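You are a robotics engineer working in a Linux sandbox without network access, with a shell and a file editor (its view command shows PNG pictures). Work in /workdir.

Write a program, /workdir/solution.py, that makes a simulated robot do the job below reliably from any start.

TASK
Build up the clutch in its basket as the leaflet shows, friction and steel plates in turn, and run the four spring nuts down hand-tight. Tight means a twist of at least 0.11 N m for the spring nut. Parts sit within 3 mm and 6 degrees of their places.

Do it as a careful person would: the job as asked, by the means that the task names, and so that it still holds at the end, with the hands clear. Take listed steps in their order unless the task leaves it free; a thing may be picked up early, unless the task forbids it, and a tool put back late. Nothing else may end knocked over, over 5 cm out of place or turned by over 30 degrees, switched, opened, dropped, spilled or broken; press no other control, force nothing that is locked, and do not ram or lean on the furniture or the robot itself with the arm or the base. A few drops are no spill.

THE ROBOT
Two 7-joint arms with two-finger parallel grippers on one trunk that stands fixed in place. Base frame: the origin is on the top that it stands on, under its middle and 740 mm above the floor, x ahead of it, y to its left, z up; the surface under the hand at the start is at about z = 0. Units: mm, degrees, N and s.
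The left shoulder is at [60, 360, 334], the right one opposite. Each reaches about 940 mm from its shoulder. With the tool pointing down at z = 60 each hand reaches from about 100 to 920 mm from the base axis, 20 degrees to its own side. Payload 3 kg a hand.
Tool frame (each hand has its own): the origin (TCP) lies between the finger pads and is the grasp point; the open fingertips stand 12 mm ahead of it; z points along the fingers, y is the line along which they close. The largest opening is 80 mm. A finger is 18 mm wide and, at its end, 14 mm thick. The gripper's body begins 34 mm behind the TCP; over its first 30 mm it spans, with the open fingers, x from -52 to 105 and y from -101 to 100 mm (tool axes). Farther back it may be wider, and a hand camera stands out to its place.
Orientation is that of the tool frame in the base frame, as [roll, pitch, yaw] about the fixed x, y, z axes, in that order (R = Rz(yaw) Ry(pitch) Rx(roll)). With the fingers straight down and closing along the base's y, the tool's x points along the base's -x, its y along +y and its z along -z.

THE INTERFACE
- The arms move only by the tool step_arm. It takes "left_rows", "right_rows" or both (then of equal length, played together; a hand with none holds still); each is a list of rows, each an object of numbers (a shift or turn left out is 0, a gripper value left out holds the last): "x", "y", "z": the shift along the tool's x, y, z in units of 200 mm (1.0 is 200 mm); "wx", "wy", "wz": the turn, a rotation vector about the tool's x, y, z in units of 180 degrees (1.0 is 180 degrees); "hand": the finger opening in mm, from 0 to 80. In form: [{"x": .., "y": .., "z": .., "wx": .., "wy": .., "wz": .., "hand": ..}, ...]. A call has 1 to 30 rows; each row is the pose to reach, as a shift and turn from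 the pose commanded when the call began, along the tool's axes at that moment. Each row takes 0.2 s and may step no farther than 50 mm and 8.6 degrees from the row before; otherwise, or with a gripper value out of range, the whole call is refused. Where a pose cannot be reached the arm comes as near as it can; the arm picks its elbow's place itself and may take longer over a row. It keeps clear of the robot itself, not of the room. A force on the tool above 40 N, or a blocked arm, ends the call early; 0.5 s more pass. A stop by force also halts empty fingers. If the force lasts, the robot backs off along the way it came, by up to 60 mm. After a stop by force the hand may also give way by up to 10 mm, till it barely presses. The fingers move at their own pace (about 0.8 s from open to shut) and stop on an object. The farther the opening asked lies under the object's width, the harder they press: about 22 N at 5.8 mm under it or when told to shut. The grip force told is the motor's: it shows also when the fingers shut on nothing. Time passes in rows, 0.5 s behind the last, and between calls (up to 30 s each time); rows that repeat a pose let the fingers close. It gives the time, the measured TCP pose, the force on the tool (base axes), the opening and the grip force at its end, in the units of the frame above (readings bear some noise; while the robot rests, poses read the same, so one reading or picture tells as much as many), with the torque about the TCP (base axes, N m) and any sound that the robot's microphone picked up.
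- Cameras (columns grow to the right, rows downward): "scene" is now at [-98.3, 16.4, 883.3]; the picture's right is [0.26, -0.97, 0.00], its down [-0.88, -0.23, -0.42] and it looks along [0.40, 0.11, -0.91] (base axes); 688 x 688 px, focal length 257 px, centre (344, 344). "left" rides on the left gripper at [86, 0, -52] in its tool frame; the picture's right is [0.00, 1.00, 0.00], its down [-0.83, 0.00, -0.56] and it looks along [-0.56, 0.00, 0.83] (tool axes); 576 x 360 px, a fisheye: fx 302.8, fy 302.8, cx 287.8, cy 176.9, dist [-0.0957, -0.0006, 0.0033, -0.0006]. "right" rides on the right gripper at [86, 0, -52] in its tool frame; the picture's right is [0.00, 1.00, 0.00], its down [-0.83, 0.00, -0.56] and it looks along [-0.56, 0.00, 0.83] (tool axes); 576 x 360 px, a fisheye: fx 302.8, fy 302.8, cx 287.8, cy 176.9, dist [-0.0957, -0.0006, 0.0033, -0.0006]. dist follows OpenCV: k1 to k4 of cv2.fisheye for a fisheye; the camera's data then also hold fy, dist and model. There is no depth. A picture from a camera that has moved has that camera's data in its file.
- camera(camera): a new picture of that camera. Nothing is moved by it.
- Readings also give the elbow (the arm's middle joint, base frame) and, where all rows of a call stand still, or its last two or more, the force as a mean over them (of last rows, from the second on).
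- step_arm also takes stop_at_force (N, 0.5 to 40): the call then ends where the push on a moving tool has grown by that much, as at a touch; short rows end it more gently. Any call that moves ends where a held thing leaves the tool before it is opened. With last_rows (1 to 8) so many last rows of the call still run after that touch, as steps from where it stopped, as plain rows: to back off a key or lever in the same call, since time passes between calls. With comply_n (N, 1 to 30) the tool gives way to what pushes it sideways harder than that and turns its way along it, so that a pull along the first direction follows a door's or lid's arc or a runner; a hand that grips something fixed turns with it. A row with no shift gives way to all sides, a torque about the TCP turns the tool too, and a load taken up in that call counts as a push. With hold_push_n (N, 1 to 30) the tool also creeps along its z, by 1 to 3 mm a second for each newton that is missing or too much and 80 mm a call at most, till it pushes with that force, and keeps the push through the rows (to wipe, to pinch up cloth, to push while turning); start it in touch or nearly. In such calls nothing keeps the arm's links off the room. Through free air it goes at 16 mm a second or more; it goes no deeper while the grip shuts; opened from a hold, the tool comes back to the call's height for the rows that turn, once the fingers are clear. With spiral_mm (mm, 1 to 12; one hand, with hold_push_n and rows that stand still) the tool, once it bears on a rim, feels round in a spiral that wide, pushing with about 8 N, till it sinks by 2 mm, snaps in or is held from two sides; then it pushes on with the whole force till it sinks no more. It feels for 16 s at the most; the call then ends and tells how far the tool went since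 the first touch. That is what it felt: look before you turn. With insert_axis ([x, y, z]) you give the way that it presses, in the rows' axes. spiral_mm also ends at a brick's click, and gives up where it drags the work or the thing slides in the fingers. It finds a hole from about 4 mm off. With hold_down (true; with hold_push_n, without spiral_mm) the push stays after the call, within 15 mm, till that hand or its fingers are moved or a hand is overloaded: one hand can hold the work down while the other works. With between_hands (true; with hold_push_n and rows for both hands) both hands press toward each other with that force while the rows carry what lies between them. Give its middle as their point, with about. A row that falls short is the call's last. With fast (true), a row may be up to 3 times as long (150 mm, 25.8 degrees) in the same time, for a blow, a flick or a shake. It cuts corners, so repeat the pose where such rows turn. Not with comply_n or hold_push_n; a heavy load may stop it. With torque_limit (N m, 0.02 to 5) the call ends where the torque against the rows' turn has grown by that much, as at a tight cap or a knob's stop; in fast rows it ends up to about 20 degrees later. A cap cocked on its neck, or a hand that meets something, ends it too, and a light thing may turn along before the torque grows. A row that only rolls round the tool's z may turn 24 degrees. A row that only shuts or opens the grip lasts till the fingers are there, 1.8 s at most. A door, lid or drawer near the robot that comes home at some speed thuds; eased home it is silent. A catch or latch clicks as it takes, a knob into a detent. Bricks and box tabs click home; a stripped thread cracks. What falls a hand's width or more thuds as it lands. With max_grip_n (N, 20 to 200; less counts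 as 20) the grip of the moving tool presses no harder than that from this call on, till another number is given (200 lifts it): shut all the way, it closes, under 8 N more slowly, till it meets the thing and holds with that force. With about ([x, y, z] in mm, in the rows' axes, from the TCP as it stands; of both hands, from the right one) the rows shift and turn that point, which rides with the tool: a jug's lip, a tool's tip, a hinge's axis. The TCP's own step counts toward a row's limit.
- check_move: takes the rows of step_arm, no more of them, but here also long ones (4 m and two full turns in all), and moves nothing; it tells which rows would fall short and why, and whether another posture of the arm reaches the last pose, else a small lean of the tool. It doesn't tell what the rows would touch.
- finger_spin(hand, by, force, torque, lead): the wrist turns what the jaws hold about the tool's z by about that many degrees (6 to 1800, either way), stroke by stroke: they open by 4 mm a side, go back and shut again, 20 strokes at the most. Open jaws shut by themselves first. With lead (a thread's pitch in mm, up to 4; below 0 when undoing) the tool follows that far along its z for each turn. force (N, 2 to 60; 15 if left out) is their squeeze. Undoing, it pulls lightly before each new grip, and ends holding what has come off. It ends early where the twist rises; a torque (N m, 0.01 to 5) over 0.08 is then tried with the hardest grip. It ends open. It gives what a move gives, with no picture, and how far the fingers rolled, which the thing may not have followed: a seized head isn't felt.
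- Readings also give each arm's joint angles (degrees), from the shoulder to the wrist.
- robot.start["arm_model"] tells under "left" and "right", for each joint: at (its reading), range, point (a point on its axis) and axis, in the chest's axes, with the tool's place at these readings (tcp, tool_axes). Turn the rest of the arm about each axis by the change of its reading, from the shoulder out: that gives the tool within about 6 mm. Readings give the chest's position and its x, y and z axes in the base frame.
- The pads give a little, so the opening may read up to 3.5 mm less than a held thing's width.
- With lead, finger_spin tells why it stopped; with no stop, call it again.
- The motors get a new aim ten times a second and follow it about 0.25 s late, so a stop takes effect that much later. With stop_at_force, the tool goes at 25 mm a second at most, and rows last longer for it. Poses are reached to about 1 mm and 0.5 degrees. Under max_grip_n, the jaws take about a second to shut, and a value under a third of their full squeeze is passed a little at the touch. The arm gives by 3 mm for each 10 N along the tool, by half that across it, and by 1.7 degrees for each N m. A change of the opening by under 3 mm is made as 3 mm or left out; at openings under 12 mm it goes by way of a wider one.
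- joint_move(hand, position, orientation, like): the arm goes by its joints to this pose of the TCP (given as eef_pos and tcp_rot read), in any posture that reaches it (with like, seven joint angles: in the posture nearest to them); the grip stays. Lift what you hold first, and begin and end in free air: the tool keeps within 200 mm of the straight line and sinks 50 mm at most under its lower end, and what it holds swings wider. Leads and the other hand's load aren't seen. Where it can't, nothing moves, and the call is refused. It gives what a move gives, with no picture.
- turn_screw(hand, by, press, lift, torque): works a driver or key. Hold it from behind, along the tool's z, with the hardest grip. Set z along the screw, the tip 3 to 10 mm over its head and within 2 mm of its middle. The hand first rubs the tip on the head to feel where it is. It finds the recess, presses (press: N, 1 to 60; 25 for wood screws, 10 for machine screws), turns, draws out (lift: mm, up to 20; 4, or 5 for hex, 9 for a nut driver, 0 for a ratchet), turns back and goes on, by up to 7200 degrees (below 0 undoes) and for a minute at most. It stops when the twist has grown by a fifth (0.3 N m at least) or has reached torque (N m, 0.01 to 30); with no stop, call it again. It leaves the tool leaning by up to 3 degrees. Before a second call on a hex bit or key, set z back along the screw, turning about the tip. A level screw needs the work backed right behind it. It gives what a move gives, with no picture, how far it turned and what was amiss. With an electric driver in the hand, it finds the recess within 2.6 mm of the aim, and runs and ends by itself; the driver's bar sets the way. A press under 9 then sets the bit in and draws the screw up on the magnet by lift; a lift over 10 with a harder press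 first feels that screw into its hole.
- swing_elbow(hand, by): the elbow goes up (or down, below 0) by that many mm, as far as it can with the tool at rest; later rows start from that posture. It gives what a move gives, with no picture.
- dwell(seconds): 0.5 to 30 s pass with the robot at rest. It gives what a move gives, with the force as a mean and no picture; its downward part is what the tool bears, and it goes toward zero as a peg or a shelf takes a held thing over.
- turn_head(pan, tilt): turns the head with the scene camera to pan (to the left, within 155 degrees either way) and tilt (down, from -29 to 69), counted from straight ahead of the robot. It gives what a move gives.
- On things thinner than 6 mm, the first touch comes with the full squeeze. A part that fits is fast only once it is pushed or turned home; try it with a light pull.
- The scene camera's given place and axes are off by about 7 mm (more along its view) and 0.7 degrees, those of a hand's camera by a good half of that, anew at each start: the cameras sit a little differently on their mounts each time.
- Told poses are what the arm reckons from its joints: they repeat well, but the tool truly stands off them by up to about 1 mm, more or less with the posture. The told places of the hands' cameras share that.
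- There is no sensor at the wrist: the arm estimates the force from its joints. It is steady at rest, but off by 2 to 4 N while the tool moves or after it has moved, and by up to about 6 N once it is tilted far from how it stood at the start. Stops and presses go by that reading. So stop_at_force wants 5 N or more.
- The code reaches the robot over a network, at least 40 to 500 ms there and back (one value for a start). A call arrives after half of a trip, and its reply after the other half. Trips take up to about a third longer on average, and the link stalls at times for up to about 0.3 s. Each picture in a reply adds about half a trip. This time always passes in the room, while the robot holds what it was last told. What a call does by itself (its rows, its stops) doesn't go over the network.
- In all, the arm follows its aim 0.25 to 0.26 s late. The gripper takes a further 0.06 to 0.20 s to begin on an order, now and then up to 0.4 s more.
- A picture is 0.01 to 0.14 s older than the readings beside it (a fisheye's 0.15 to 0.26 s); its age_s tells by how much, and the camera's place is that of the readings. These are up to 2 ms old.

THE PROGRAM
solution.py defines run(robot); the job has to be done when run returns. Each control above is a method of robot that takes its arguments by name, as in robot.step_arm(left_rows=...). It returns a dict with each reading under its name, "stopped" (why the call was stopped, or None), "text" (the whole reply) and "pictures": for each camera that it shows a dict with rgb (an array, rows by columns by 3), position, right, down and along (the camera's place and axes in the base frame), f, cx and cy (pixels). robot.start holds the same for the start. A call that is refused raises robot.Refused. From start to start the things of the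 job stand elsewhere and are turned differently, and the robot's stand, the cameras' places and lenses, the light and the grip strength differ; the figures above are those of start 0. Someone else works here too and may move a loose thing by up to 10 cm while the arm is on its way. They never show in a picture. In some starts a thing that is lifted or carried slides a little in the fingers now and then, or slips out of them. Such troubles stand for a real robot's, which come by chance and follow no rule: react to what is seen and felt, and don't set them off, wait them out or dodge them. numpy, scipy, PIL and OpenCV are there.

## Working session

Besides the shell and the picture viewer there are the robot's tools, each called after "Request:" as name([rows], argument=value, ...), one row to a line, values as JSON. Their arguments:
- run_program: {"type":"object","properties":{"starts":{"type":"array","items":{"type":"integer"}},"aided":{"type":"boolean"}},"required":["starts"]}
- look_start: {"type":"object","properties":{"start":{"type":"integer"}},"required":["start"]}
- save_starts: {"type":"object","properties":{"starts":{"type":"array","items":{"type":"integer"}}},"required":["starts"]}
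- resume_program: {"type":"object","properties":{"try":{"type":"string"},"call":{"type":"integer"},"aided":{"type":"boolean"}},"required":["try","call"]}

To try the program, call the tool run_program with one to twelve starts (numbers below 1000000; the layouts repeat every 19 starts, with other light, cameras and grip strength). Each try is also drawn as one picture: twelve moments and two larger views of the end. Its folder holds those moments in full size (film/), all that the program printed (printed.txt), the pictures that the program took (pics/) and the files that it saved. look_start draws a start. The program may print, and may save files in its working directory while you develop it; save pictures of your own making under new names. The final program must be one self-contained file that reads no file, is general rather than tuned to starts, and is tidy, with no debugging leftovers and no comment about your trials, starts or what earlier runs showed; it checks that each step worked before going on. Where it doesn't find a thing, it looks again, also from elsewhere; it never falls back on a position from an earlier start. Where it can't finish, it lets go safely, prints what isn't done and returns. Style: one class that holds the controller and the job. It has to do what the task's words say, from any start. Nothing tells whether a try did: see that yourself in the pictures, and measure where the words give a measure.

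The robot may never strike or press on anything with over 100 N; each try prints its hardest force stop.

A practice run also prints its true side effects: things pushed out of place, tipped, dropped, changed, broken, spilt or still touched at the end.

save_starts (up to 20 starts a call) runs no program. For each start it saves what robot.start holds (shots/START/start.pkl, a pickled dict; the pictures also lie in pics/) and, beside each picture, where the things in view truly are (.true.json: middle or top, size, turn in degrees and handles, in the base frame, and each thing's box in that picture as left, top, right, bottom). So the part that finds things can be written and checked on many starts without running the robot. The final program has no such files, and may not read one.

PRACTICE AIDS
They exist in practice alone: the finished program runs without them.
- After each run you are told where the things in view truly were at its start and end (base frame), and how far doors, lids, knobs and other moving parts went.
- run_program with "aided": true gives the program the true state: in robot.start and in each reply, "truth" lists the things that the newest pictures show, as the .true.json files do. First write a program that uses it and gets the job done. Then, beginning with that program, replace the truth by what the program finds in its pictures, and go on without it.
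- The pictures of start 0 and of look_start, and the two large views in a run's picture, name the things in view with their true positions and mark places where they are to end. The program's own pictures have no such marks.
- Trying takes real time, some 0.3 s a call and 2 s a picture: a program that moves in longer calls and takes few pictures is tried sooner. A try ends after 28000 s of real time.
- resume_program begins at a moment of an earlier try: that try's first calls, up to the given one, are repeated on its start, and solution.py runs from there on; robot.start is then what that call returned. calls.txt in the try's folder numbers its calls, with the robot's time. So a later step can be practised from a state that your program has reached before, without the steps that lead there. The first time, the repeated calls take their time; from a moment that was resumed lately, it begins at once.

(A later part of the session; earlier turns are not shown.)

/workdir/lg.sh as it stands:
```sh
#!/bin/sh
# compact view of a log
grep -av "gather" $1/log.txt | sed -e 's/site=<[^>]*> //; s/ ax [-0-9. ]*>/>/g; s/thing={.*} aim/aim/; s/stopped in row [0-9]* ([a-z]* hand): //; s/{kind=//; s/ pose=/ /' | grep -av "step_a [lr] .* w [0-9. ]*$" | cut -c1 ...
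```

Request:
run_program(starts=[57,58,59,61,62,64,66,71,72,73,74,75])

```text
start 57: the program ran to its end; ended at 1939 s after 532 calls; force stops 0; side effects: none; picture: runs/040_start57/film.png
truly, at the start (base frame, mm): thrust washer middle [340.0, 5.0, 18.0], turned -90.0 degrees; clutch hub middle [282.0, 323.0, 39.0], turned 170.0 degrees; friction plate middle [460.0, 450.0, 18.0], turned -90.0 degrees; steel plate middle [460.0, -30.0, 17.0], turned -90.0 degrees; friction plate middle [460.0, 290.0, 18.0], turned -90.0 degrees; steel plate middle [460.0, -190.0, 17.0], turned -90.0 degrees; friction plate middle [460.0, 130.0, 18.0], turned -90.0 degrees; pressure plate middle [318.0, 498.0, 17.0], turned 87.0 degrees; lifter plate middle [260.0, -5.0, 14.0], turned -90.0 degrees; clutch spring middle [203.0, -92.0, 21.0], turned -116.0 degrees; clutch spring middle [102.0, -231.0, 12.0], turned -36.0 degrees; clutch spring middle [178.0, -234.0, 9.0], turned 90.0 degrees; clutch spring middle [105.0, -126.0, 12.0], turned -68.0 degrees; release bearing middle [321.0, -99.0, 14.0], turned -180.0 degrees; push pin middle [352.0, -55.0, 18.0], turned -16.0 degrees; spring nut middle [309.0, -243.0, 17.0], turned -23.0 degrees
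truly, at the end (base frame, mm): clutch hub middle [283.0, 130.0, 75.0], turned 179.0 degrees; friction plate middle [282.0, 130.0, 61.0], turned -89.0 degrees; friction plate middle [282.0, 130.0, 56.0], turned -89.0 degrees; friction plate middle [283.0, 130.0, 51.0], turned -89.0 degrees; pressure plate middle [283.0, 131.0, 70.0], turned 1.0 degrees; lifter plate middle [281.0, 130.0, 95.0], turned -1.0 degrees; clutch spring middle [264.0, 150.0, 78.0], turned 9.0 degrees; clutch spring middle [301.0, 112.0, 78.0], turned 114.0 degrees; clutch spring middle [300.0, 149.0, 78.0], turned 7.0 degrees; release bearing middle [281.0, 130.0, 100.0], turned 166.0 degrees; spring nut middle [301.0, 149.0, 102.0], turned 30.0 degrees; spring nut middle [264.0, 112.0, 102.0], turned 173.0 degrees; spring nut middle [264.0, 149.0, 102.0], turned -126.0 degrees; spring nut middle [301.0, 112.0, 102.0], turned -26.0 degrees; folded work t-shirt middle [554.0, -639.0, 29.0], turned -89.0 degrees; folded work t-shirt middle [571.0, -634.0, 9.0], turned -91.0 degrees
The clutch is built up and its nuts are tight.
fitted 19 calls 532 t 1938 cpu 53 mem 257

start 58: the program ran to its end; ended at 1609 s after 469 calls; force stops 0; side effects: none; picture: runs/040_start58/film.png
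truly, at the start (base frame, mm): thrust washer middle [340.0, 5.0, 18.0], turned -90.0 degrees; clutch hub middle [243.0, 290.0, 39.0], turned 180.0 degrees; friction plate middle [460.0, 450.0, 18.0], turned -90.0 degrees; steel plate middle [460.0, -30.0, 17.0], turned -90.0 degrees; friction plate middle [460.0, 290.0, 18.0], turned -90.0 degrees; steel plate middle [460.0, -190.0, 17.0], turned -90.0 degrees; friction plate middle [460.0, 130.0, 18.0], turned -90.0 degrees; pressure plate middle [277.0, 512.0, 17.0], turned 95.0 degrees; lifter plate middle [260.0, -5.0, 14.0], turned -90.0 degrees; clutch spring middle [286.0, -305.0, 12.0], turned 36.0 degrees; clutch spring middle [207.0, -145.0, 21.0], turned 162.0 degrees; clutch spring middle [269.0, -207.0, 21.0], turned -47.0 degrees; clutch spring middle [316.0, -125.0, 21.0], turned -178.0 degrees; release bearing middle [355.0, -105.0, 14.0], turned -90.0 degrees; push pin middle [367.0, -164.0, 18.0], turned 18.0 degrees; spring nut middle [276.0, -163.0, 17.0], turned -53.0 degrees
truly, at the end (base frame, mm): friction plate middle [282.0, 130.0, 61.0], turned -90.0 degrees; friction plate middle [282.0, 131.0, 56.0], turned -90.0 degrees; steel plate middle [282.0, 130.0, 58.0], turned -90.0 degrees; friction plate middle [282.0, 130.0, 51.0], turned -90.0 degrees; pressure plate middle [282.0, 130.0, 70.0], turned 89.0 degrees; lifter plate middle [282.0, 131.0, 95.0], turned -1.0 degrees; release bearing middle [283.0, 131.0, 100.0], turned -76.0 degrees; push pin middle [283.0, 131.0, 105.0], turned 33.0 degrees; spring nut middle [264.0, 149.0, 102.0], turned -57.0 degrees; spring nut middle [300.0, 111.0, 102.0], turned -33.0 degrees; folded work t-shirt middle [554.0, -639.0, 29.0], turned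 -89.0 degrees; folded work t-shirt middle [571.0, -634.0, 9.0], turned -91.0 degrees; orange work t-shirt middle [182.0, -643.0, 48.0], its own corners (two of the hem, then the upper outer ends) [[181.0, -515.0, 14.0], [207.0, -651.0, 6.0], [60.0, -540.0, 5.0], [247.0, -564.0, 5.0]], the middle of its top edge [153.0, -772.0, 9.0], 13% lying open
The clutch is built up and its nuts are tight.
fitted 19 calls 469 t 1609 cpu 46 mem 258

start 59: the program ran to its end; ended at 1717 s after 483 calls; force stops 0; side effects: none; picture: runs/040_start59/film.png
truly, at the start (base frame, mm): thrust washer middle [340.0, 5.0, 18.0], turned -90.0 degrees; clutch hub middle [309.0, 289.0, 39.0], turned -153.0 degrees; friction plate middle [460.0, 450.0, 18.0], turned -90.0 degrees; steel plate middle [460.0, -30.0, 17.0], turned -90.0 degrees; friction plate middle [460.0, 290.0, 18.0], turned -90.0 degrees; steel plate middle [460.0, -190.0, 17.0], turned -90.0 degrees; friction plate middle [460.0, 130.0, 18.0], turned -90.0 degrees; pressure plate middle [258.0, 446.0, 17.0], turned 85.0 degrees; lifter plate middle [260.0, -5.0, 14.0], turned -90.0 degrees; clutch spring middle [129.0, -99.0, 12.0], turned 153.0 degrees; clutch spring middle [159.0, -177.0, 12.0], turned -117.0 degrees; clutch spring middle [280.0, -260.0, 21.0], turned -47.0 degrees; clutch spring middle [219.0, -99.0, 21.0], turned 120.0 degrees; release bearing middle [355.0, -91.0, 14.0], turned 105.0 degrees; push pin middle [313.0, -64.0, 18.0], turned 63.0 degrees; spring nut middle [227.0, -308.0, 8.0], turned 164.0 degrees
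truly, at the end (base frame, mm): friction plate middle [283.0, 131.0, 61.0], turned -91.0 degrees; friction plate middle [284.0, 131.0, 56.0], turned -91.0 degrees; friction plate middle [284.0, 131.0, 51.0], turned -91.0 degrees; pressure plate middle [284.0, 131.0, 70.0], turned 89.0 degrees; lifter plate middle [282.0, 131.0, 95.0], turned -1.0 degrees; release bearing middle [282.0, 132.0, 100.0], turned 122.0 degrees; push pin middle [282.0, 132.0, 105.0], turned 61.0 degrees; spring nut middle [265.0, 113.0, 102.0], turned 108.0 degrees; spring nut middle [301.0, 112.0, 102.0], turned -171.0 degrees; spring nut middle [302.0, 149.0, 102.0], turned 177.0 degrees; spring nut middle [266.0, 150.0, 105.0], turned -177.0 degrees; folded work t-shirt middle [554.0, -639.0, 29.0], turned -89.0 degrees; folded work t-shirt middle [571.0, -634.0, 9.0], turned -91.0 degrees; orange work t-shirt middle [182.0, -643.0, 48.0], its own corners (two of the hem, then the upper outer ends) [[182.0, -515.0, 14.0], [207.0, -651.0, 6.0], [60.0, -540.0, 5.0], [247.0, -564.0, 5.0]], the middle of its top edge [153.0, -772.0, 9.0], 13% lying open
The clutch is built up and its nuts are tight.
fitted 19 calls 483 t 1717 cpu 47 mem 253

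start 61: the program ran to its end; ended at 1855 s after 616 calls; force stops 0; side effects: none; picture: runs/040_start61/film.png
truly, at the start (base frame, mm): thrust washer middle [340.0, 5.0, 18.0], turned -90.0 degrees; clutch hub middle [272.0, 333.0, 39.0], turned 88.0 degrees; friction plate middle [460.0, 450.0, 18.0], turned -90.0 degrees; steel plate middle [460.0, -30.0, 17.0], turned -90.0 degrees; friction plate middle [460.0, 290.0, 18.0], turned -90.0 degrees; steel plate middle [460.0, -190.0, 17.0], turned -90.0 degrees; friction plate middle [460.0, 130.0, 18.0], turned -90.0 degrees; pressure plate middle [323.0, 498.0, 17.0], turned 92.0 degrees; lifter plate middle [260.0, -5.0, 14.0], turned -90.0 degrees; clutch spring middle [279.0, -191.0, 21.0], turned 172.0 degrees; clutch spring middle [201.0, -92.0, 21.0], turned 58.0 degrees; clutch spring middle [181.0, -243.0, 9.0], turned -90.0 degrees; clutch spring middle [318.0, -308.0, 12.0], turned -13.0 degrees; release bearing middle [355.0, -105.0, 14.0], turned -90.0 degrees; push pin middle [466.0, -110.0, 18.0], turned -131.0 degrees; spring nut middle [79.0, -241.0, 8.0], turned -16.0 degrees
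truly, at the end (base frame, mm): friction plate middle [283.0, 130.0, 61.0], turned -89.0 degrees; friction plate middle [283.0, 130.0, 56.0], turned -89.0 degrees; friction plate middle [283.0, 130.0, 51.0], turned -89.0 degrees; pressure plate middle [282.0, 130.0, 70.0], turned 1.0 degrees; lifter plate middle [282.0, 131.0, 95.0], turned 0.0 degrees; release bearing middle [282.0, 131.0, 100.0], turned -76.0 degrees; push pin middle [283.0, 131.0, 105.0], turned -100.0 degrees; spring nut middle [301.0, 112.0, 102.0], turned -162.0 degrees; spring nut middle [264.0, 149.0, 102.0], turned -145.0 degrees; spring nut middle [264.0, 112.0, 102.0], turned 154.0 degrees; spring nut middle [301.0, 149.0, 102.0], turned 167.0 degrees; folded work t-shirt middle [554.0, -639.0, 29.0], turned -89.0 degrees; folded work t-shirt middle [571.0, -634.0, 9.0], turned -91.0 degrees; orange work t-shirt middle [182.0, -643.0, 48.0], its own corners (two of the hem, then the upper outer ends) [[181.0, -515.0, 14.0], [207.0, -651.0, 6.0], [60.0, -540.0, 5.0], [247.0, -564.0, 5.0]], the middle of its top edge [153.0, -772.0, 9.0], 13% lying open
The clutch is built up and its nuts are tight.
fitted 19 calls 616 t 1854 cpu 59 mem 255

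start 62: the program ran to its end; ended at 1185 s after 398 calls; force stops 0; side effects: none; picture: runs/040_start62/film.png
truly, at the start (base frame, mm): thrust washer middle [340.0, 5.0, 18.0], turned -90.0 degrees; clutch hub middle [308.0, 290.0, 39.0], turned -109.0 degrees; friction plate middle [460.0, 450.0, 18.0], turned -90.0 degrees; steel plate middle [460.0, -30.0, 17.0], turned -90.0 degrees; friction plate middle [460.0, 290.0, 18.0], turned -90.0 degrees; steel plate middle [460.0, -190.0, 17.0], turned -90.0 degrees; friction plate middle [460.0, 130.0, 18.0], turned -90.0 degrees; pressure plate middle [248.0, 525.0, 17.0], turned 47.0 degrees; lifter plate middle [260.0, -5.0, 14.0], turned -90.0 degrees; clutch spring middle [312.0, -281.0, 21.0], turned 104.0 degrees; clutch spring middle [257.0, -123.0, 21.0], turned -48.0 degrees; clutch spring middle [259.0, -254.0, 21.0], turned -161.0 degrees; clutch spring middle [152.0, -254.0, 12.0], turned -134.0 degrees; release bearing middle [350.0, -46.0, 14.0], turned -6.0 degrees; push pin middle [338.0, -235.0, 18.0], turned 29.0 degrees; spring nut middle [276.0, -318.0, 8.0], turned 170.0 degrees
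truly, at the end (base frame, mm): clutch hub middle [282.0, 130.0, 76.0], turned -92.0 degrees; friction plate middle [282.0, 130.0, 61.0], turned -91.0 degrees; friction plate middle [282.0, 130.0, 56.0], turned -91.0 degrees; friction plate middle [282.0, 130.0, 51.0], turned -91.0 degrees; pressure plate middle [282.0, 131.0, 70.0], turned -91.0 degrees; lifter plate middle [282.0, 131.0, 95.0], turned -2.0 degrees; clutch spring middle [301.0, 148.0, 78.0], turned 161.0 degrees; clutch spring middle [264.0, 149.0, 78.0], turned -4.0 degrees; clutch spring middle [263.0, 113.0, 78.0], turned -101.0 degrees; clutch spring middle [300.0, 111.0, 78.0], turned -104.0 degrees; release bearing middle [350.0, -46.0, 14.0], turned -6.0 degrees; push pin middle [338.0, -235.0, 18.0], turned 28.0 degrees; spring nut middle [264.0, 112.0, 102.0], turned -24.0 degrees; spring nut middle [276.0, -318.0, 8.0], turned 170.0 degrees; spring nut middle [183.0, -275.0, 8.0], turned -91.0 degrees; spring nut middle [301.0, 148.0, 102.0], turned -143.0 degrees
Not finished: row 1 steps farther than a row can; nothing moved. Still to fit: nut, nut, nut, bearing, pin
fitted 14 calls 398 t 1185 cpu 45 mem 255

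start 64: the program ran to its end; ended at 1113 s after 528 calls; force stops 0; side effects: none; picture: runs/040_start64/film.png
truly, at the start (base frame, mm): thrust washer middle [290.0, 5.0, 18.0], turned -90.0 degrees; clutch hub middle [232.0, 295.0, 39.0], turned -90.0 degrees; friction plate middle [410.0, 450.0, 18.0], turned -90.0 degrees; steel plate middle [410.0, -30.0, 17.0], turned -90.0 degrees; friction plate middle [410.0, 290.0, 18.0], turned -90.0 degrees; steel plate middle [410.0, -190.0, 17.0], turned -90.0 degrees; friction plate middle [410.0, 130.0, 18.0], turned -90.0 degrees; pressure plate middle [265.0, 451.0, 17.0], turned 0.0 degrees; lifter plate middle [210.0, -5.0, 14.0], turned -90.0 degrees; clutch spring middle [107.0, -97.0, 12.0], turned 65.0 degrees; clutch spring middle [199.0, -136.0, 21.0], turned -17.0 degrees; clutch spring middle [241.0, -167.0, 21.0], turned -136.0 degrees; clutch spring middle [140.0, -196.0, 12.0], turned -175.0 degrees; release bearing middle [293.0, -122.0, 14.0], turned -36.0 degrees; spring nut middle [172.0, -280.0, 17.0], turned 43.0 degrees; clutch leaflet middle [610.0, 130.0, 133.0], turned -90.0 degrees
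truly, at the end (base frame, mm): clutch hub middle [232.0, 130.0, 76.0], turned -90.0 degrees; friction plate middle [232.0, 130.0, 61.0], turned -91.0 degrees; friction plate middle [232.0, 130.0, 56.0], turned -90.0 degrees; pressure plate middle [232.0, 131.0, 70.0], turned -90.0 degrees; lifter plate middle [232.0, 17.0, 14.0], turned -89.0 degrees; clutch spring middle [251.0, 112.0, 78.0], turned 107.0 degrees; clutch spring middle [214.0, 112.0, 78.0], turned 60.0 degrees; clutch spring middle [251.0, 149.0, 78.0], turned -76.0 degrees; clutch spring middle [213.0, 148.0, 78.0], turned -113.0 degrees; release bearing middle [293.0, -122.0, 14.0], turned -36.0 degrees; push pin middle [326.0, 10.0, 18.0], turned -87.0 degrees; spring nut middle [99.0, -171.0, 8.0], turned -146.0 degrees; spring nut middle [129.0, -243.0, 8.0], turned 90.0 degrees; spring nut middle [381.0, 50.0, 17.0], turned 21.0 degrees; spring nut middle [172.0, -280.0, 17.0], turned 42.0 degrees; folded work t-shirt middle [504.0, -639.0, 29.0], turned -89.0 degrees
Not finished: the lifter could not be fitted. Still to fit: lifter, nut, nut, nut, nut, bearing, pin
fitted 12 calls 528 t 1113 cpu 53 mem 253

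start 66: the program ran to its end; ended at 1707 s after 511 calls; force stops 0; side effects: none; picture: runs/040_start66/film.png
truly, at the start (base frame, mm): thrust washer middle [340.0, 5.0, 18.0], turned -90.0 degrees; clutch hub middle [265.0, 290.0, 39.0], turned 58.0 degrees; friction plate middle [460.0, 450.0, 18.0], turned -90.0 degrees; steel plate middle [460.0, -30.0, 17.0], turned -90.0 degrees; friction plate middle [460.0, 290.0, 18.0], turned -90.0 degrees; steel plate middle [460.0, -190.0, 17.0], turned -90.0 degrees; friction plate middle [460.0, 130.0, 18.0], turned -90.0 degrees; pressure plate middle [278.0, 540.0, 17.0], turned -7.0 degrees; lifter plate middle [260.0, -5.0, 14.0], turned -90.0 degrees; clutch spring middle [229.0, -231.0, 21.0], turned -85.0 degrees; clutch spring middle [176.0, -83.0, 9.0], turned -91.0 degrees; clutch spring middle [258.0, -280.0, 21.0], turned 10.0 degrees; clutch spring middle [218.0, -161.0, 21.0], turned -91.0 degrees; release bearing middle [326.0, -88.0, 14.0], turned -117.0 degrees; push pin middle [328.0, -155.0, 18.0], turned -35.0 degrees; clutch leaflet middle [660.0, 130.0, 133.0], turned -92.0 degrees
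truly, at the end (base frame, mm): clutch hub middle [282.0, 130.0, 75.0], turned 90.0 degrees; friction plate middle [282.0, 130.0, 61.0], turned -90.0 degrees; friction plate middle [282.0, 130.0, 56.0], turned -90.0 degrees; friction plate middle [282.0, 130.0, 51.0], turned -90.0 degrees; pressure plate middle [282.0, 130.0, 70.0], turned -89.0 degrees; lifter plate middle [282.0, 131.0, 95.0], turned 0.0 degrees; clutch spring middle [300.0, 148.0, 78.0], turned 69.0 degrees; clutch spring middle [263.0, 149.0, 78.0], turned -51.0 degrees; release bearing middle [281.0, 131.0, 100.0], turned -64.0 degrees; push pin middle [281.0, 131.0, 105.0], turned -32.0 degrees; spring nut middle [301.0, 148.0, 102.0], turned 80.0 degrees; spring nut middle [264.0, 148.0, 102.0], turned 38.0 degrees; spring nut middle [300.0, 111.0, 102.0], turned -69.0 degrees; spring nut middle [264.0, 112.0, 102.0], turned -5.0 degrees; folded work t-shirt middle [554.0, -639.0, 29.0], turned -89.0 degrees; folded work t-shirt middle [571.0, -634.0, 9.0], turned -91.0 degrees
The clutch is built up and its nuts are tight.
fitted 19 calls 511 t 1707 cpu 51 mem 257

start 71: the program ran to its end; ended at 1952 s after 536 calls; force stops 0; side effects: none; picture: runs/040_start71/film.png
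truly, at the start (base frame, mm): thrust washer middle [340.0, 5.0, 18.0], turned -90.0 degrees; clutch hub middle [225.0, 314.0, 39.0], turned 108.0 degrees; friction plate middle [460.0, 450.0, 18.0], turned -90.0 degrees; steel plate middle [460.0, -30.0, 17.0], turned -90.0 degrees; friction plate middle [460.0, 290.0, 18.0], turned -90.0 degrees; steel plate middle [460.0, -190.0, 17.0], turned -90.0 degrees; friction plate middle [460.0, 130.0, 18.0], turned -90.0 degrees; pressure plate middle [286.0, 525.0, 17.0], turned -34.0 degrees; lifter plate middle [260.0, -5.0, 14.0], turned -90.0 degrees; clutch spring middle [110.0, -107.0, 12.0], turned 161.0 degrees; clutch spring middle [164.0, -121.0, 12.0], turned -46.0 degrees; clutch spring middle [255.0, -280.0, 21.0], turned -106.0 degrees; clutch spring middle [161.0, -169.0, 12.0], turned -135.0 degrees; release bearing middle [323.0, -88.0, 14.0], turned 164.0 degrees; push pin middle [334.0, -205.0, 18.0], turned 95.0 degrees; spring nut middle [250.0, -173.0, 17.0], turned 126.0 degrees
truly, at the end (base frame, mm): clutch hub middle [283.0, 130.0, 75.0], turned 88.0 degrees; friction plate middle [283.0, 130.0, 61.0], turned -90.0 degrees; friction plate middle [282.0, 130.0, 56.0], turned -91.0 degrees; friction plate middle [282.0, 130.0, 51.0], turned -91.0 degrees; pressure plate middle [283.0, 130.0, 70.0], turned -1.0 degrees; lifter plate middle [282.0, 131.0, 95.0], turned -2.0 degrees; clutch spring middle [265.0, 149.0, 78.0], turned -2.0 degrees; clutch spring middle [301.0, 149.0, 78.0], turned -47.0 degrees; release bearing middle [283.0, 131.0, 100.0], turned -138.0 degrees; push pin middle [283.0, 131.0, 105.0], turned 110.0 degrees; spring nut middle [301.0, 148.0, 102.0], turned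 131.0 degrees; spring nut middle [264.0, 112.0, 102.0], turned -70.0 degrees; spring nut middle [265.0, 149.0, 102.0], turned -168.0 degrees; spring nut middle [300.0, 111.0, 102.0], turned 39.0 degrees; folded work t-shirt middle [554.0, -639.0, 29.0], turned -89.0 degrees; folded work t-shirt middle [571.0, -634.0, 9.0], turned -91.0 degrees
The clutch is built up and its nuts are tight.
fitted 19 calls 536 t 1952 cpu 58 mem 255

start 72: the program ran to its end; ended at 2143 s after 549 calls; force stops 0; side effects: none; picture: runs/040_start72/film.png
truly, at the start (base frame, mm): thrust washer middle [340.0, 5.0, 18.0], turned -90.0 degrees; clutch hub middle [282.0, 295.0, 39.0], turned -90.0 degrees; friction plate middle [460.0, 450.0, 18.0], turned -90.0 degrees; steel plate middle [460.0, -30.0, 17.0], turned -90.0 degrees; friction plate middle [460.0, 290.0, 18.0], turned -90.0 degrees; steel plate middle [460.0, -190.0, 17.0], turned -90.0 degrees; friction plate middle [460.0, 130.0, 18.0], turned -90.0 degrees; pressure plate middle [279.0, 496.0, 17.0], turned 72.0 degrees; lifter plate middle [260.0, -5.0, 14.0], turned -90.0 degrees; clutch spring middle [278.0, -211.0, 21.0], turned -175.0 degrees; clutch spring middle [269.0, -272.0, 21.0], turned 79.0 degrees; clutch spring middle [93.0, -166.0, 12.0], turned 145.0 degrees; clutch spring middle [228.0, -286.0, 21.0], turned -22.0 degrees; release bearing middle [355.0, -105.0, 14.0], turned -90.0 degrees; push pin middle [335.0, -210.0, 18.0], turned -32.0 degrees; spring nut middle [54.0, -236.0, 8.0], turned -89.0 degrees
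truly, at the end (base frame, mm): friction plate middle [282.0, 130.0, 61.0], turned -90.0 degrees; friction plate middle [283.0, 130.0, 56.0], turned -89.0 degrees; friction plate middle [282.0, 130.0, 51.0], turned -90.0 degrees; pressure plate middle [282.0, 130.0, 70.0], turned 90.0 degrees; lifter plate middle [282.0, 131.0, 95.0], turned -1.0 degrees; clutch spring middle [300.0, 148.0, 78.0], turned -116.0 degrees; clutch spring middle [264.0, 149.0, 78.0], turned -125.0 degrees; release bearing middle [282.0, 130.0, 100.0], turned -76.0 degrees; push pin middle [282.0, 130.0, 105.0], turned -16.0 degrees; spring nut middle [264.0, 149.0, 102.0], turned -74.0 degrees; spring nut middle [301.0, 148.0, 102.0], turned -51.0 degrees; spring nut middle [264.0, 112.0, 102.0], turned -170.0 degrees; spring nut middle [301.0, 111.0, 102.0], turned -140.0 degrees; folded work t-shirt middle [554.0, -639.0, 29.0], turned -89.0 degrees; folded work t-shirt middle [571.0, -634.0, 9.0], turned -91.0 degrees; orange work t-shirt middle [182.0, -643.0, 48.0], its own corners (two of the hem, then the upper outer ends) [[181.0, -515.0, 14.0], [207.0, -651.0, 6.0], [60.0, -540.0, 5.0], [247.0, -564.0, 5.0]], the middle of its top edge [153.0, -772.0, 9.0], 13% lying open
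The clutch is built up and its nuts are tight.
fitted 19 calls 549 t 2143 cpu 56 mem 250

start 73: the program ran to its end; ended at 1862 s after 509 calls; force stops 0; side effects: none; picture: runs/040_start73/film.png
truly, at the start (base frame, mm): thrust washer middle [340.0, 5.0, 18.0], turned -90.0 degrees; clutch hub middle [275.0, 283.0, 39.0], turned 16.0 degrees; friction plate middle [460.0, 450.0, 18.0], turned -90.0 degrees; steel plate middle [460.0, -30.0, 17.0], turned -90.0 degrees; friction plate middle [460.0, 290.0, 18.0], turned -90.0 degrees; steel plate middle [460.0, -190.0, 17.0], turned -90.0 degrees; friction plate middle [460.0, 130.0, 18.0], turned -90.0 degrees; pressure plate middle [207.0, 433.0, 17.0], turned 100.0 degrees; lifter plate middle [260.0, -5.0, 14.0], turned -90.0 degrees; clutch spring middle [203.0, -149.0, 21.0], turned 98.0 degrees; clutch spring middle [130.0, -223.0, 12.0], turned 32.0 degrees; clutch spring middle [143.0, -269.0, 12.0], turned 144.0 degrees; clutch spring middle [261.0, -226.0, 21.0], turned 71.0 degrees; release bearing middle [339.0, -40.0, 14.0], turned 92.0 degrees; push pin middle [352.0, -114.0, 18.0], turned 163.0 degrees; spring nut middle [283.0, -98.0, 17.0], turned 163.0 degrees
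truly, at the end (base frame, mm): friction plate middle [282.0, 131.0, 61.0], turned -89.0 degrees; friction plate middle [282.0, 131.0, 56.0], turned -89.0 degrees; friction plate middle [282.0, 131.0, 51.0], turned -89.0 degrees; pressure plate middle [282.0, 131.0, 70.0], turned 90.0 degrees; lifter plate middle [281.0, 131.0, 95.0], turned 0.0 degrees; release bearing middle [281.0, 131.0, 100.0], turned 91.0 degrees; push pin middle [282.0, 131.0, 105.0], turned 178.0 degrees; spring nut middle [301.0, 112.0, 102.0], turned 107.0 degrees; folded work t-shirt middle [554.0, -639.0, 29.0], turned -89.0 degrees; folded work t-shirt middle [571.0, -634.0, 9.0], turned -91.0 degrees; orange work t-shirt middle [182.0, -643.0, 48.0], its own corners (two of the hem, then the upper outer ends) [[181.0, -515.0, 14.0], [207.0, -651.0, 6.0], [60.0, -540.0, 5.0], [247.0, -564.0, 5.0]], the middle of its top edge [153.0, -772.0, 9.0], 13% lying open
The clutch is built up and its nuts are tight.
fitted 19 calls 509 t 1862 cpu 49 mem 250

start 74: the program ran to its end; ended at 1864 s after 573 calls; force stops 0; side effects: none; picture: runs/040_start74/film.png
truly, at the start (base frame, mm): thrust washer middle [340.0, 5.0, 18.0], turned -90.0 degrees; clutch hub middle [282.0, 295.0, 39.0], turned -90.0 degrees; friction plate middle [460.0, 450.0, 18.0], turned -90.0 degrees; steel plate middle [460.0, -30.0, 17.0], turned -90.0 degrees; friction plate middle [460.0, 290.0, 18.0], turned -90.0 degrees; steel plate middle [460.0, -190.0, 17.0], turned -90.0 degrees; friction plate middle [460.0, 130.0, 18.0], turned -90.0 degrees; pressure plate middle [226.0, 464.0, 17.0], turned 10.0 degrees; lifter plate middle [260.0, -5.0, 14.0], turned -90.0 degrees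; clutch spring middle [223.0, -209.0, 21.0], turned -59.0 degrees; clutch spring middle [164.0, -222.0, 12.0], turned 166.0 degrees; clutch spring middle [224.0, -311.0, 9.0], turned 0.0 degrees; clutch spring middle [291.0, -312.0, 9.0], turned 1.0 degrees; release bearing middle [373.0, -135.0, 14.0], turned 44.0 degrees; push pin middle [364.0, -229.0, 18.0], turned -79.0 degrees; spring nut middle [237.0, -153.0, 17.0], turned -9.0 degrees
truly, at the end (base frame, mm): clutch hub middle [282.0, 130.0, 75.0], turned -92.0 degrees; friction plate middle [282.0, 130.0, 61.0], turned -90.0 degrees; friction plate middle [282.0, 130.0, 56.0], turned -91.0 degrees; friction plate middle [282.0, 130.0, 51.0], turned -91.0 degrees; pressure plate middle [282.0, 131.0, 70.0], turned -1.0 degrees; lifter plate middle [281.0, 130.0, 95.0], turned -2.0 degrees; clutch spring middle [300.0, 148.0, 78.0], turned 0.0 degrees; clutch spring middle [263.0, 113.0, 78.0], turned -119.0 degrees; clutch spring middle [301.0, 112.0, 78.0], turned 48.0 degrees; clutch spring middle [264.0, 149.0, 78.0], turned 118.0 degrees; release bearing middle [281.0, 131.0, 100.0], turned 59.0 degrees; push pin middle [280.0, 131.0, 105.0], turned -65.0 degrees; spring nut middle [301.0, 148.0, 102.0], turned -41.0 degrees; spring nut middle [263.0, 112.0, 102.0], turned -5.0 degrees; spring nut middle [264.0, 149.0, 102.0], turned 12.0 degrees; spring nut middle [300.0, 111.0, 102.0], turned -108.0 degrees
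The clutch is built up and its nuts are tight.
fitted 19 calls 573 t 1864 cpu 52 mem 257

start 75: the program ran to its end; ended at 2128 s after 690 calls; force stops 0; side effects: none; picture: runs/040_start75/film.png
truly, at the start (base frame, mm): thrust washer middle [290.0, 5.0, 18.0], turned -90.0 degrees; clutch hub middle [203.0, 310.0, 39.0], turned -114.0 degrees; friction plate middle [410.0, 450.0, 18.0], turned -90.0 degrees; steel plate middle [410.0, -30.0, 17.0], turned -90.0 degrees; friction plate middle [410.0, 290.0, 18.0], turned -90.0 degrees; steel plate middle [410.0, -190.0, 17.0], turned -90.0 degrees; friction plate middle [410.0, 130.0, 18.0], turned -90.0 degrees; pressure plate middle [217.0, 504.0, 17.0], turned 5.0 degrees; lifter plate middle [210.0, -5.0, 14.0], turned -90.0 degrees; clutch spring middle [237.0, -111.0, 21.0], turned 75.0 degrees; clutch spring middle [131.0, -109.0, 9.0], turned 89.0 degrees; clutch spring middle [55.0, -234.0, 12.0], turned -93.0 degrees; clutch spring middle [247.0, -317.0, 9.0], turned 2.0 degrees; release bearing middle [308.0, -49.0, 14.0], turned 125.0 degrees; clutch leaflet middle [606.0, 142.0, 133.0], turned -89.0 degrees; clutch board middle [320.0, 130.0, 11.0], turned -90.0 degrees
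truly, at the end (base frame, mm): friction plate middle [232.0, 130.0, 61.0], turned -90.0 degrees; pressure plate middle [232.0, 130.0, 70.0], turned -90.0 degrees; lifter plate middle [232.0, 131.0, 95.0], turned -1.0 degrees; release bearing middle [231.0, 131.0, 100.0], turned 125.0 degrees; spring nut middle [251.0, 112.0, 102.0], turned -92.0 degrees; folded work t-shirt middle [504.0, -639.0, 29.0], turned -89.0 degrees; folded work t-shirt middle [521.0, -634.0, 9.0], turned -91.0 degrees
The clutch is built up and its nuts are tight.
fitted 19 calls 690 t 2128 cpu 60 mem 255
```

```bash
cd /workdir; echo ---62; tail -32 runs/040_start62/log.txt | cut -c1-260; echo ---59; grep -a "spin\|tighten\|== step.*nut\|sits\|perched" runs/040_start59/log.txt | tail -42 | cut -c1-220
```

```text
---62
   #377 t920 step_a r [265.2, 111.8, 128.9] F [0.7, 1.5, -0.3] M [-0.15, 0.02, -0.06] w 14.9 35.0   
   has_slid  -> False
   sight view378 moved [-0.  -0.4 -0.2  0.1  0.2  0. ] <265.46 112.23 116.27 yaw 60.3 lean 0.6 ax 0.01 -0.01> [0.4  0.62 0.5  0.44] site 282.7 129.7 -0.0 0.0 hub 0.1 -0.2 -0.5 lifter -0.3 0.5 -0.9
   #379 t923 step_a r [263.8, 111.3, 120.3] F [0.9, 0.3, -1.0] M [-0.05, -0.1, 0.19] w 14.9 35.2  stopped in row 6 (right hand): FORCE 
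   lower right -> 1.07
   insert right -> True
   #380 t971 spin [264.1, 111.3, 118.2] [179.9, -1.3, -45.1] F [2.0, 0.8, 0.8] M [0.0, -0.02, 0.18] w 25.1 None {'fingers rolled': 720.0, 'strokes': 6}
   #381 t972 step_a r [265.0, 111.3, 114.3] F [0.8, -1.5, -0.3] M [0.2, -0.13, 0.12] w 25.1 0.1   
   lower right -> 0.20
   #382 t1022 spin [264.0, 111.7, 112.9] [-179.7, 0.3, -45.4] F [1.5, 0.4, -0.2] M [-0.07, 0.07, 0.04] w 25.1 None {'fingers rolled': 720.0, 'strokes': 6}
   #383 t1023 step_a r [264.1, 111.5, 114.0] F [1.5, 0.4, -0.3] M [0.01, 0.01, -0.01] w 25.1 0.0   
   lower right -> -0.10
   #384 t1071 spin [263.5, 111.9, 112.2] [180.0, 0.3, -45.7] F [-0.1, -0.5, 0.5] M [0.06, -0.18, 0.06] w 25.1 None {'fingers rolled': 720.0, 'strokes': 6}
   #385 t1072 step_a r [264.5, 111.4, 113.8] F [0.2, 0.2, -0.4] M [-0.05, -0.28, 0.12] w 25.1 0.0   
   lower right -> -0.30
   #386 t1113 spin [263.4, 112.0, 113.3] [180.0, 0.5, -99.0] F [1.4, -0.5, -1.0] M [0.05, 0.11, 0.05] w 25.4 the twist at the wrist rose to the torque asked for {'fingers rolled': 217.0, 'strokes': 6}
   #387 t1114 step_a r [264.5, 111.1, 114.4] F [1.1, -0.2, 0.1] M [-0.02, -0.15, 0.11] w 25.4 0.0   
   lower right -> 0.30
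   #388 t1165 spin [263.4, 112.3, 112.9] [180.0, -0.1, -101.5] F [1.4, 0.0, -0.3] M [0.05, 0.0, 0.16] w 25.4 the twist at the wrist rose to the torque asked for {'fingers rolled': 330.0, 'strokes': 6}
   #389 t1166 step_a r [264.6, 111.4, 113.9] F [1.9, -1.1, -0.5] M [0.11, 0.04, 0.02] w 25.4 0.0   
   lower right -> -0.20
   #390 t1177 spin [263.7, 113.0, 114.2] [-179.9, -0.1, 108.6] F [0.9, 0.4, 0.3] M [-0.13, -0.11, 0.21] w 25.1 None {'fingers rolled': 150.0, 'strokes': 2}
   #391 t1178 step_a r [264.1, 112.9, 113.9] F [1.2, -0.7, -0.2] M [0.06, -0.06, 0.13] w 25.1 0.0   {'right hand out of reach, approached as far as the arm can': "row 4 (row 4: the arm would meet the robot's body; short by 0.0 mm and 7.0 degrees)"}
   #392 t1179 step_a r [263.8, 112.5, 114.1] F [1.9, -0.5, 0.5] M [-0.04, 0.01, 0.1] w 14.6 34.7   
   #393 step_arm REFUSED row 1 steps farther than a row can; nothing moved
   #394 t1181 step_a r [263.7, 112.4, 114.1] F [1.6, -0.8, 1.5] M [-0.05, 0.04, 0.11] w 14.6 34.9  stopped in row 2 (right hand): FORCE 
   lower right -> 102.10
   #395 t1182 step_a r [263.7, 112.5, 114.1] F [1.8, -0.3, 0.6] M [-0.03, 0.02, 0.1] w 28.8 0.0   
   #396 t1183 step_a r [263.4, 113.2, 123.2] F [1.8, 0.3, -1.3] M [-0.12, 0.0, -0.01] w 28.8 0.1   {'right hand out of reach, approached as far as the arm can': "row 3 (row 3: the arm would meet the robot's body; short by 12.0 mm and 0.0 degrees)"}
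   park right [138.  44. -71. 130.  59.  50. 119.]
   #397 t1184 step_a r [263.4, 113.2, 123.2] F [1.7, 0.3, -1.2] M [-0.13, 0.0, -0.02] w 28.8 0.1   {'right hand out of reach, approached as far as the arm can': "row 1 (row 1: the arm would meet the robot's body; short by 20.0 mm and 6.0 degrees)"}
   #398 t1185 step_a r [263.4, 113.2, 123.1] F [1.7, 0.3, -1.2] M [-0.12, -0.01, -0.01] w 28.8 0.0   {'right hand out of reach, approached as far as the arm can': "row 1 (row 1: the arm would meet the robot's body; short by 18.0 mm and 0.0 degrees)"}
---59
   sits  -> True
   sits  -> True
   sits  -> True
== step 14 nut call 275 t 532 cpu 30
   #288 t593 spin [301.0, 148.2, 117.8] [-179.6, 0.6, 134.5] F [-0.9, -1.3, -1.0] M [0.14, -0.06, 0.05] w 24.9 None {'fingers rolled': 720.0, 'strokes': 5}
   #290 t644 spin [300.9, 148.2, 112.5] [179.9, -0.2, 134.4] F [0.5, -0.3, -1.0] M [0.04, 0.12, -0.11] w 25.2 None {'fingers rolled': 720.0, 'strokes': 5}
   #292 t714 spin [301.1, 148.2, 112.3] [180.0, -0.3, -153.0] F [-0.8, -1.3, -1.1] M [0.26, 0.02, -0.1] w 25.2 the twist at the wrist rose to the torque asked for {'fingers rolled': 687.0, 'strokes': 7}
   #294 t765 spin [301.3, 147.8, 113.6] [179.9, -0.4, -67.4] F [0.6, 0.0, 0.1] M [0.04, 0.14, -0.24] w 25.2 the twist at the wrist rose to the torque asked for {'fingers rolled': 326.0, 'strokes': 7}
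   #296 t775 spin [300.8, 147.8, 114.1] [179.9, 0.0, 143.0] F [-0.5, -0.7, -0.2] M [0.21, -0.01, -0.02] w 24.9 None {'fingers rolled': 150.0, 'strokes': 2}
   tighten right -> True
   sits  -> True
== step 15 nut call 304 t 794 cpu 33
== step 15 nut call 322 t 830 cpu 36
   #337 t906 spin [263.3, 111.9, 118.4] [180.0, -0.7, -45.5] F [0.4, -0.8, -1.8] M [0.27, -0.02, -0.09] w 25.2 None {'fingers rolled': 720.0, 'strokes': 6}
   #339 t956 spin [264.1, 111.4, 113.2] [179.6, 0.4, -46.3] F [-1.9, 0.3, -0.1] M [0.19, -0.3, 0.05] w 25.2 None {'fingers rolled': 720.0, 'strokes': 6}
   #341 t1006 spin [263.7, 112.2, 112.6] [179.8, 1.0, -46.4] F [0.6, -2.5, 0.2] M [0.35, 0.04, -0.13] w 25.2 None {'fingers rolled': 720.0, 'strokes': 6}
   #343 t1059 spin [263.4, 112.1, 113.0] [180.0, -0.1, -68.5] F [-0.2, -1.1, -2.4] M [0.28, -0.05, -0.01] w 25.2 the twist at the wrist rose to the torque asked for {'fingers rolled': 402.0, 'strokes': 7}
   #345 t1128 spin [262.2, 112.2, 114.0] [180.0, 0.2, -171.0] F [0.3, -1.4, -1.5] M [0.12, 0.16, -0.1] w 25.2 None {'fingers rolled': 388.0, 'strokes': 9}
   #347 t1143 spin [263.5, 112.2, 113.3] [-180.0, -0.2, -163.2] F [0.8, -1.6, -1.0] M [0.16, 0.07, -0.04] w 25.2 the twist at the wrist rose to the torque asked for {'fingers rolled': 43.0, 'strokes': 2}
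   #349 t1164 spin [263.7, 112.1, 114.2] [180.0, 0.0, 167.2] F [-0.9, -0.7, -1.0] M [0.23, -0.06, -0.08] w 24.6 None {'fingers rolled': 150.0, 'strokes': 2}
   tighten right -> True
   sits  -> True
== step 16 nut call 356 t 1180 cpu 39
== step 16 nut call 373 t 1213 cpu 41
   #386 t1280 spin [264.3, 149.1, 118.4] [179.4, -1.3, -45.1] F [0.5, -1.2, -1.0] M [0.15, -0.03, -0.14] w 25.2 None {'fingers rolled': 720.0, 'strokes': 6}
   #388 t1324 spin [248.8, 148.8, 109.9] [-179.1, -1.3, 179.6] F [-0.2, -0.8, 0.6] M [0.12, 0.1, 0.0] w 0.0 the grip shut on nothing {'fingers rolled': 560.0, 'strokes': 4}
   #390 t1327 spin [248.9, 148.6, 110.1] [-179.0, -1.1, 179.8] F [-1.2, -2.2, -0.4] M [0.29, 0.05, -0.06] w 0.0 the jaws are shut, and hold nothing {'fingers rolled': 0.0, 'strokes': 0}
   #392 t1331 spin [248.8, 148.7, 110.6] [-179.6, -0.7, 179.8] F [-1.8, -2.5, -0.7] M [0.33, -0.02, -0.03] w 0.0 the jaws are shut, and hold nothing {'fingers rolled': 0.0, 'strokes': 0}
   tighten right -> True
   sits  -> True
== step 17 nut call 399 t 1348 cpu 43
== step 17 nut call 415 t 1384 cpu 44
   #432 t1462 spin [301.7, 111.4, 119.3] [179.7, -0.5, -45.2] F [0.2, -0.2, -1.7] M [0.04, 0.06, -0.01] w 25.2 None {'fingers rolled': 720.0, 'strokes': 6}
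   #434 t1513 spin [301.5, 112.1, 112.4] [-179.3, -0.5, -46.0] F [-0.8, -2.4, -0.7] M [0.15, 0.01, -0.05] w 25.2 None {'fingers rolled': 720.0, 'strokes': 6}
   #436 t1563 spin [301.3, 112.5, 111.8] [-180.0, 0.1, -46.6] F [0.2, -2.9, 0.8] M [0.49, 0.01, -0.07] w 25.2 None {'fingers rolled': 720.0, 'strokes': 6}
   #438 t1579 spin [301.3, 111.7, 115.1] [-180.0, -0.1, -52.8] F [-0.5, -1.1, -0.3] M [0.19, -0.07, -0.08] w 25.2 the twist at the wrist rose to the torque asked for {'fingers rolled': 53.0, 'strokes': 2}
   #440 t1626 spin [300.8, 112.2, 113.5] [-180.0, 0.2, -145.1] F [-1.3, -1.1, -0.1] M [0.14, -0.1, -0.01] w 25.2 the twist at the wrist rose to the torque asked for {'fingers rolled': 246.0, 'strokes': 6}
   #442 t1647 spin [300.8, 111.8, 114.4] [180.0, 0.3, -175.2] F [-0.6, -1.3, -0.3] M [0.13, -0.07, -0.1] w 24.9 None {'fingers rolled': 150.0, 'strokes': 3}
   tighten right -> True
   sits  -> True
   sits  -> True
   sits  -> True
```

```bash
cd /workdir; sh lg.sh runs/040_start64 230 | awk '/== step 13/{f=1} f' | head -70
```

```text
== step 13 lifter call 320 t 729 cpu 34
   park left [ 14. -21.  49. 170.  34.  28. -15.]
   #322 t737 joint_ l [400.3, 598.3, 399.8] F [-1.0, -0.4, -0.9] M [-0.03, -0.06, 0.15] w 31.1 0.2   
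   plan  -> {pose=<209.6 -5.2 21.8 yaw 45.1 tilt 0.0> pitch=0 width=70.00 cost=15.84 hand=right aim=fit goal=<231.2 130.3 103.0 yaw 135.1 tilt 0.0>}
   seen view325 lifter <209.29 -5.02 13.73 yaw 0.1 lean 0.3> share=0.50 range=131.86}
   lower right -> -0.05
   new view331 lifter <231.10 16.91 13.75 yaw 1.2 lean 0.4> share=0.58 range=153.00}
   pick  -> False
== step 13 lifter call 331 t 755 cpu 35
   plan  -> None
   plan  -> {pose=<220.7 -65.9 32.1 yaw 90.4 tilt 18.0> pitch=18 width=16.00 cost=7.23 hand=right aim=stand goal=<326.5 -68.7 32.4 yaw 90.0 tilt 18.0>}
   plan_clearing  -> {pose=<220.7 -65.9 32.1 yaw 90.4 tilt 18.0> pitch=18 width=16.00 cost=7.23 hand=right aim=stand goal=<326.5 -68.7 32.4 yaw 90.0 tilt 18.0>}
   seen view334 pin <220.66 -66.98 18.05 yaw 0.0 lean 0.0> share=0.62 range=142.43}
   lower right -> 0.86
   measure_hold  -> <-3.37 0.39 14.94 yaw 91.6 lean 162.4>
   pick  -> True
   #341 t775 step_a r [326.0, -68.2, 33.2] F [-0.3, 0.6, 0.7] M [0.01, 0.02, 0.17] w 14.7 23.2  FORCE 
   lower right -> 1.31
   seen view344 pin <325.97 -69.82 18.00 yaw 0.3 lean 0.0> share=0.59 range=144.05}
== step 13 lifter call 344 t 779 cpu 36
   plan  -> None
   plan  -> {pose=<186.2 -101.3 30.5 yaw 105.1 tilt 18.0> pitch=18 width=16.00 cost=7.23 hand=right aim=stand goal=<325.9 11.1 30.7 yaw 120.0 tilt 18.0>}
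   plan_clearing  -> {pose=<186.2 -101.3 30.5 yaw 105.1 tilt 18.0> pitch=18 width=16.00 cost=7.23 hand=right aim=stand goal=<325.9 11.1 30.7 yaw 120.0 tilt 18.0>}
   seen view347 nut <186.60 -101.93 16.20 yaw -0.2 lean 0.4> share=0.56 range=143.03}
   lower right -> 0.16
   measure_hold  -> <-2.86 0.26 14.85 yaw 106.1 lean 160.9>
   pick  -> True
   #354 t800 step_a r [325.2, 11.4, 30.6] F [-2.0, -0.3, 1.6] M [0.19, -0.19, 0.2] w 15.0 23.0  FORCE 
   lower right -> 0.41
   seen view357 nut <325.84 9.24 16.21 yaw -0.4 lean 0.4> share=0.59 range=142.68}
== step 13 lifter call 357 t 804 cpu 37
   plan  -> None
   plan  -> {pose=<325.8 9.2 28.5 yaw 89.6 tilt 0.0> pitch=0 width=16.00 cost=6.07 hand=right aim=stand goal=<381.3 50.3 28.8 yaw 90.0 tilt 0.0>}
   plan_clearing  -> {pose=<325.8 9.2 28.5 yaw 89.6 tilt 0.0> pitch=0 width=16.00 cost=6.07 hand=right aim=stand goal=<381.3 50.3 28.8 yaw 90.0 tilt 0.0>}
   seen view360 nut <325.83 9.37 16.08 yaw -0.4 lean 0.3> share=0.68 range=135.11}
   lower right -> 0.50
   measure_hold  -> <-0.3 0.4 13.5 yaw 90.3 tilt 1.1>
   pick  -> True
   #367 t824 step_a r [381.2, 50.7, 28.9] F [0.7, -1.7, 3.1] M [0.14, 0.01, 0.09] w 15.0 22.9  FORCE 
   lower right -> 0.55
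   seen view370 nut <380.75 50.20 15.91 yaw -1.1 lean 0.3> share=0.65 range=134.77}
== step 13 lifter call 370 t 828 cpu 39
   plan  -> None
   plan  -> {pose=<326.2 -68.8 32.4 yaw 75.3 tilt 18.0> pitch=18 width=16.00 cost=7.24 hand=right aim=stand goal=<326.4 -28.7 32.4 yaw 90.0 tilt 18.0>}
   plan_clearing  -> {pose=<326.2 -68.8 32.4 yaw 75.3 tilt 18.0> pitch=18 width=16.00 cost=7.24 hand=right aim=stand goal=<326.4 -28.7 32.4 yaw 90.0 tilt 18.0>}
   seen view373 pin <326.01 -70.08 17.86 yaw -0.6 lean 0.1> share=0.60 range=143.45}
   lower right -> 0.56
   measure_hold  -> <-3.4 0.3 13.9 yaw 75.7 tilt 18.0>
   pick  -> True
   #380 t847 step_a r [326.7, -28.4, 31.9] F [-2.9, -1.0, 1.5] M [0.28, -0.25, 0.12] w 15.0 22.5  FORCE 
   lower right -> 0.01
   seen view383 pin <326.45 -29.91 17.87 yaw 0.1 lean 0.0> share=0.58 range=142.76}
== step 13 lifter call 383 t 851 cpu 40
   plan  -> None
   plan  -> {pose=<326.4 -28.9 32.3 yaw 90.1 tilt 18.0> pitch=18 width=16.00 cost=7.21 hand=right aim=stand goal=<326.4 11.3 32.4 yaw 90.0 tilt 18.0>}
   plan_clearing  -> {pose=<326.4 -28.9 32.3 yaw 90.1 tilt 18.0> pitch=18 width=16.00 cost=7.21 hand=right aim=stand goal=<326.4 11.3 32.4 yaw 90.0 tilt 18.0>}
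   seen view386 pin <326.39 -29.79 17.93 yaw 0.1 lean 0.0> share=0.58 range=143.27}
   lower right -> -0.02
   measure_hold  -> <-3.58 0.37 14.27 yaw 90.1 lean 161.9>
   pick  -> True
   #393 t870 step_a r [326.3, 11.4, 32.4] F [-0.6, 0.4, 2.8] M [0.08, -0.04, 0.15] w 14.7 23.2  FORCE 
   lower right -> 0.51
   seen view396 pin <325.96 10.67 17.89 yaw -0.1 lean 0.0> share=0.61 range=143.36}
== step 13 lifter call 396 t 874 cpu 41
   plan  -> None
   plan  -> {pose=<326.0 10.7 30.1 yaw 89.9 tilt 0.0> pitch=0 width=16.00 cost=4.69 hand=right aim=stand goal=<326.3 50.2 30.2 yaw 120.0 tilt 0.0>}
   plan_clearing  -> {pose=<326.0 10.7 30.1 yaw 89.9 tilt 0.0> pitch=0 width=16.00 cost=4.69 hand=right aim=stand goal=<326.3 50.2 30.2 yaw 120.0 tilt 0.0>}
   seen view399 pin <325.85 10.39 17.93 yaw -0.1 lean 0.1> share=0.61 range=134.78}
   lower right -> -0.02
   measure_hold  -> <-0.9 0.3 12.4 yaw 90.0 tilt 0.5>
```

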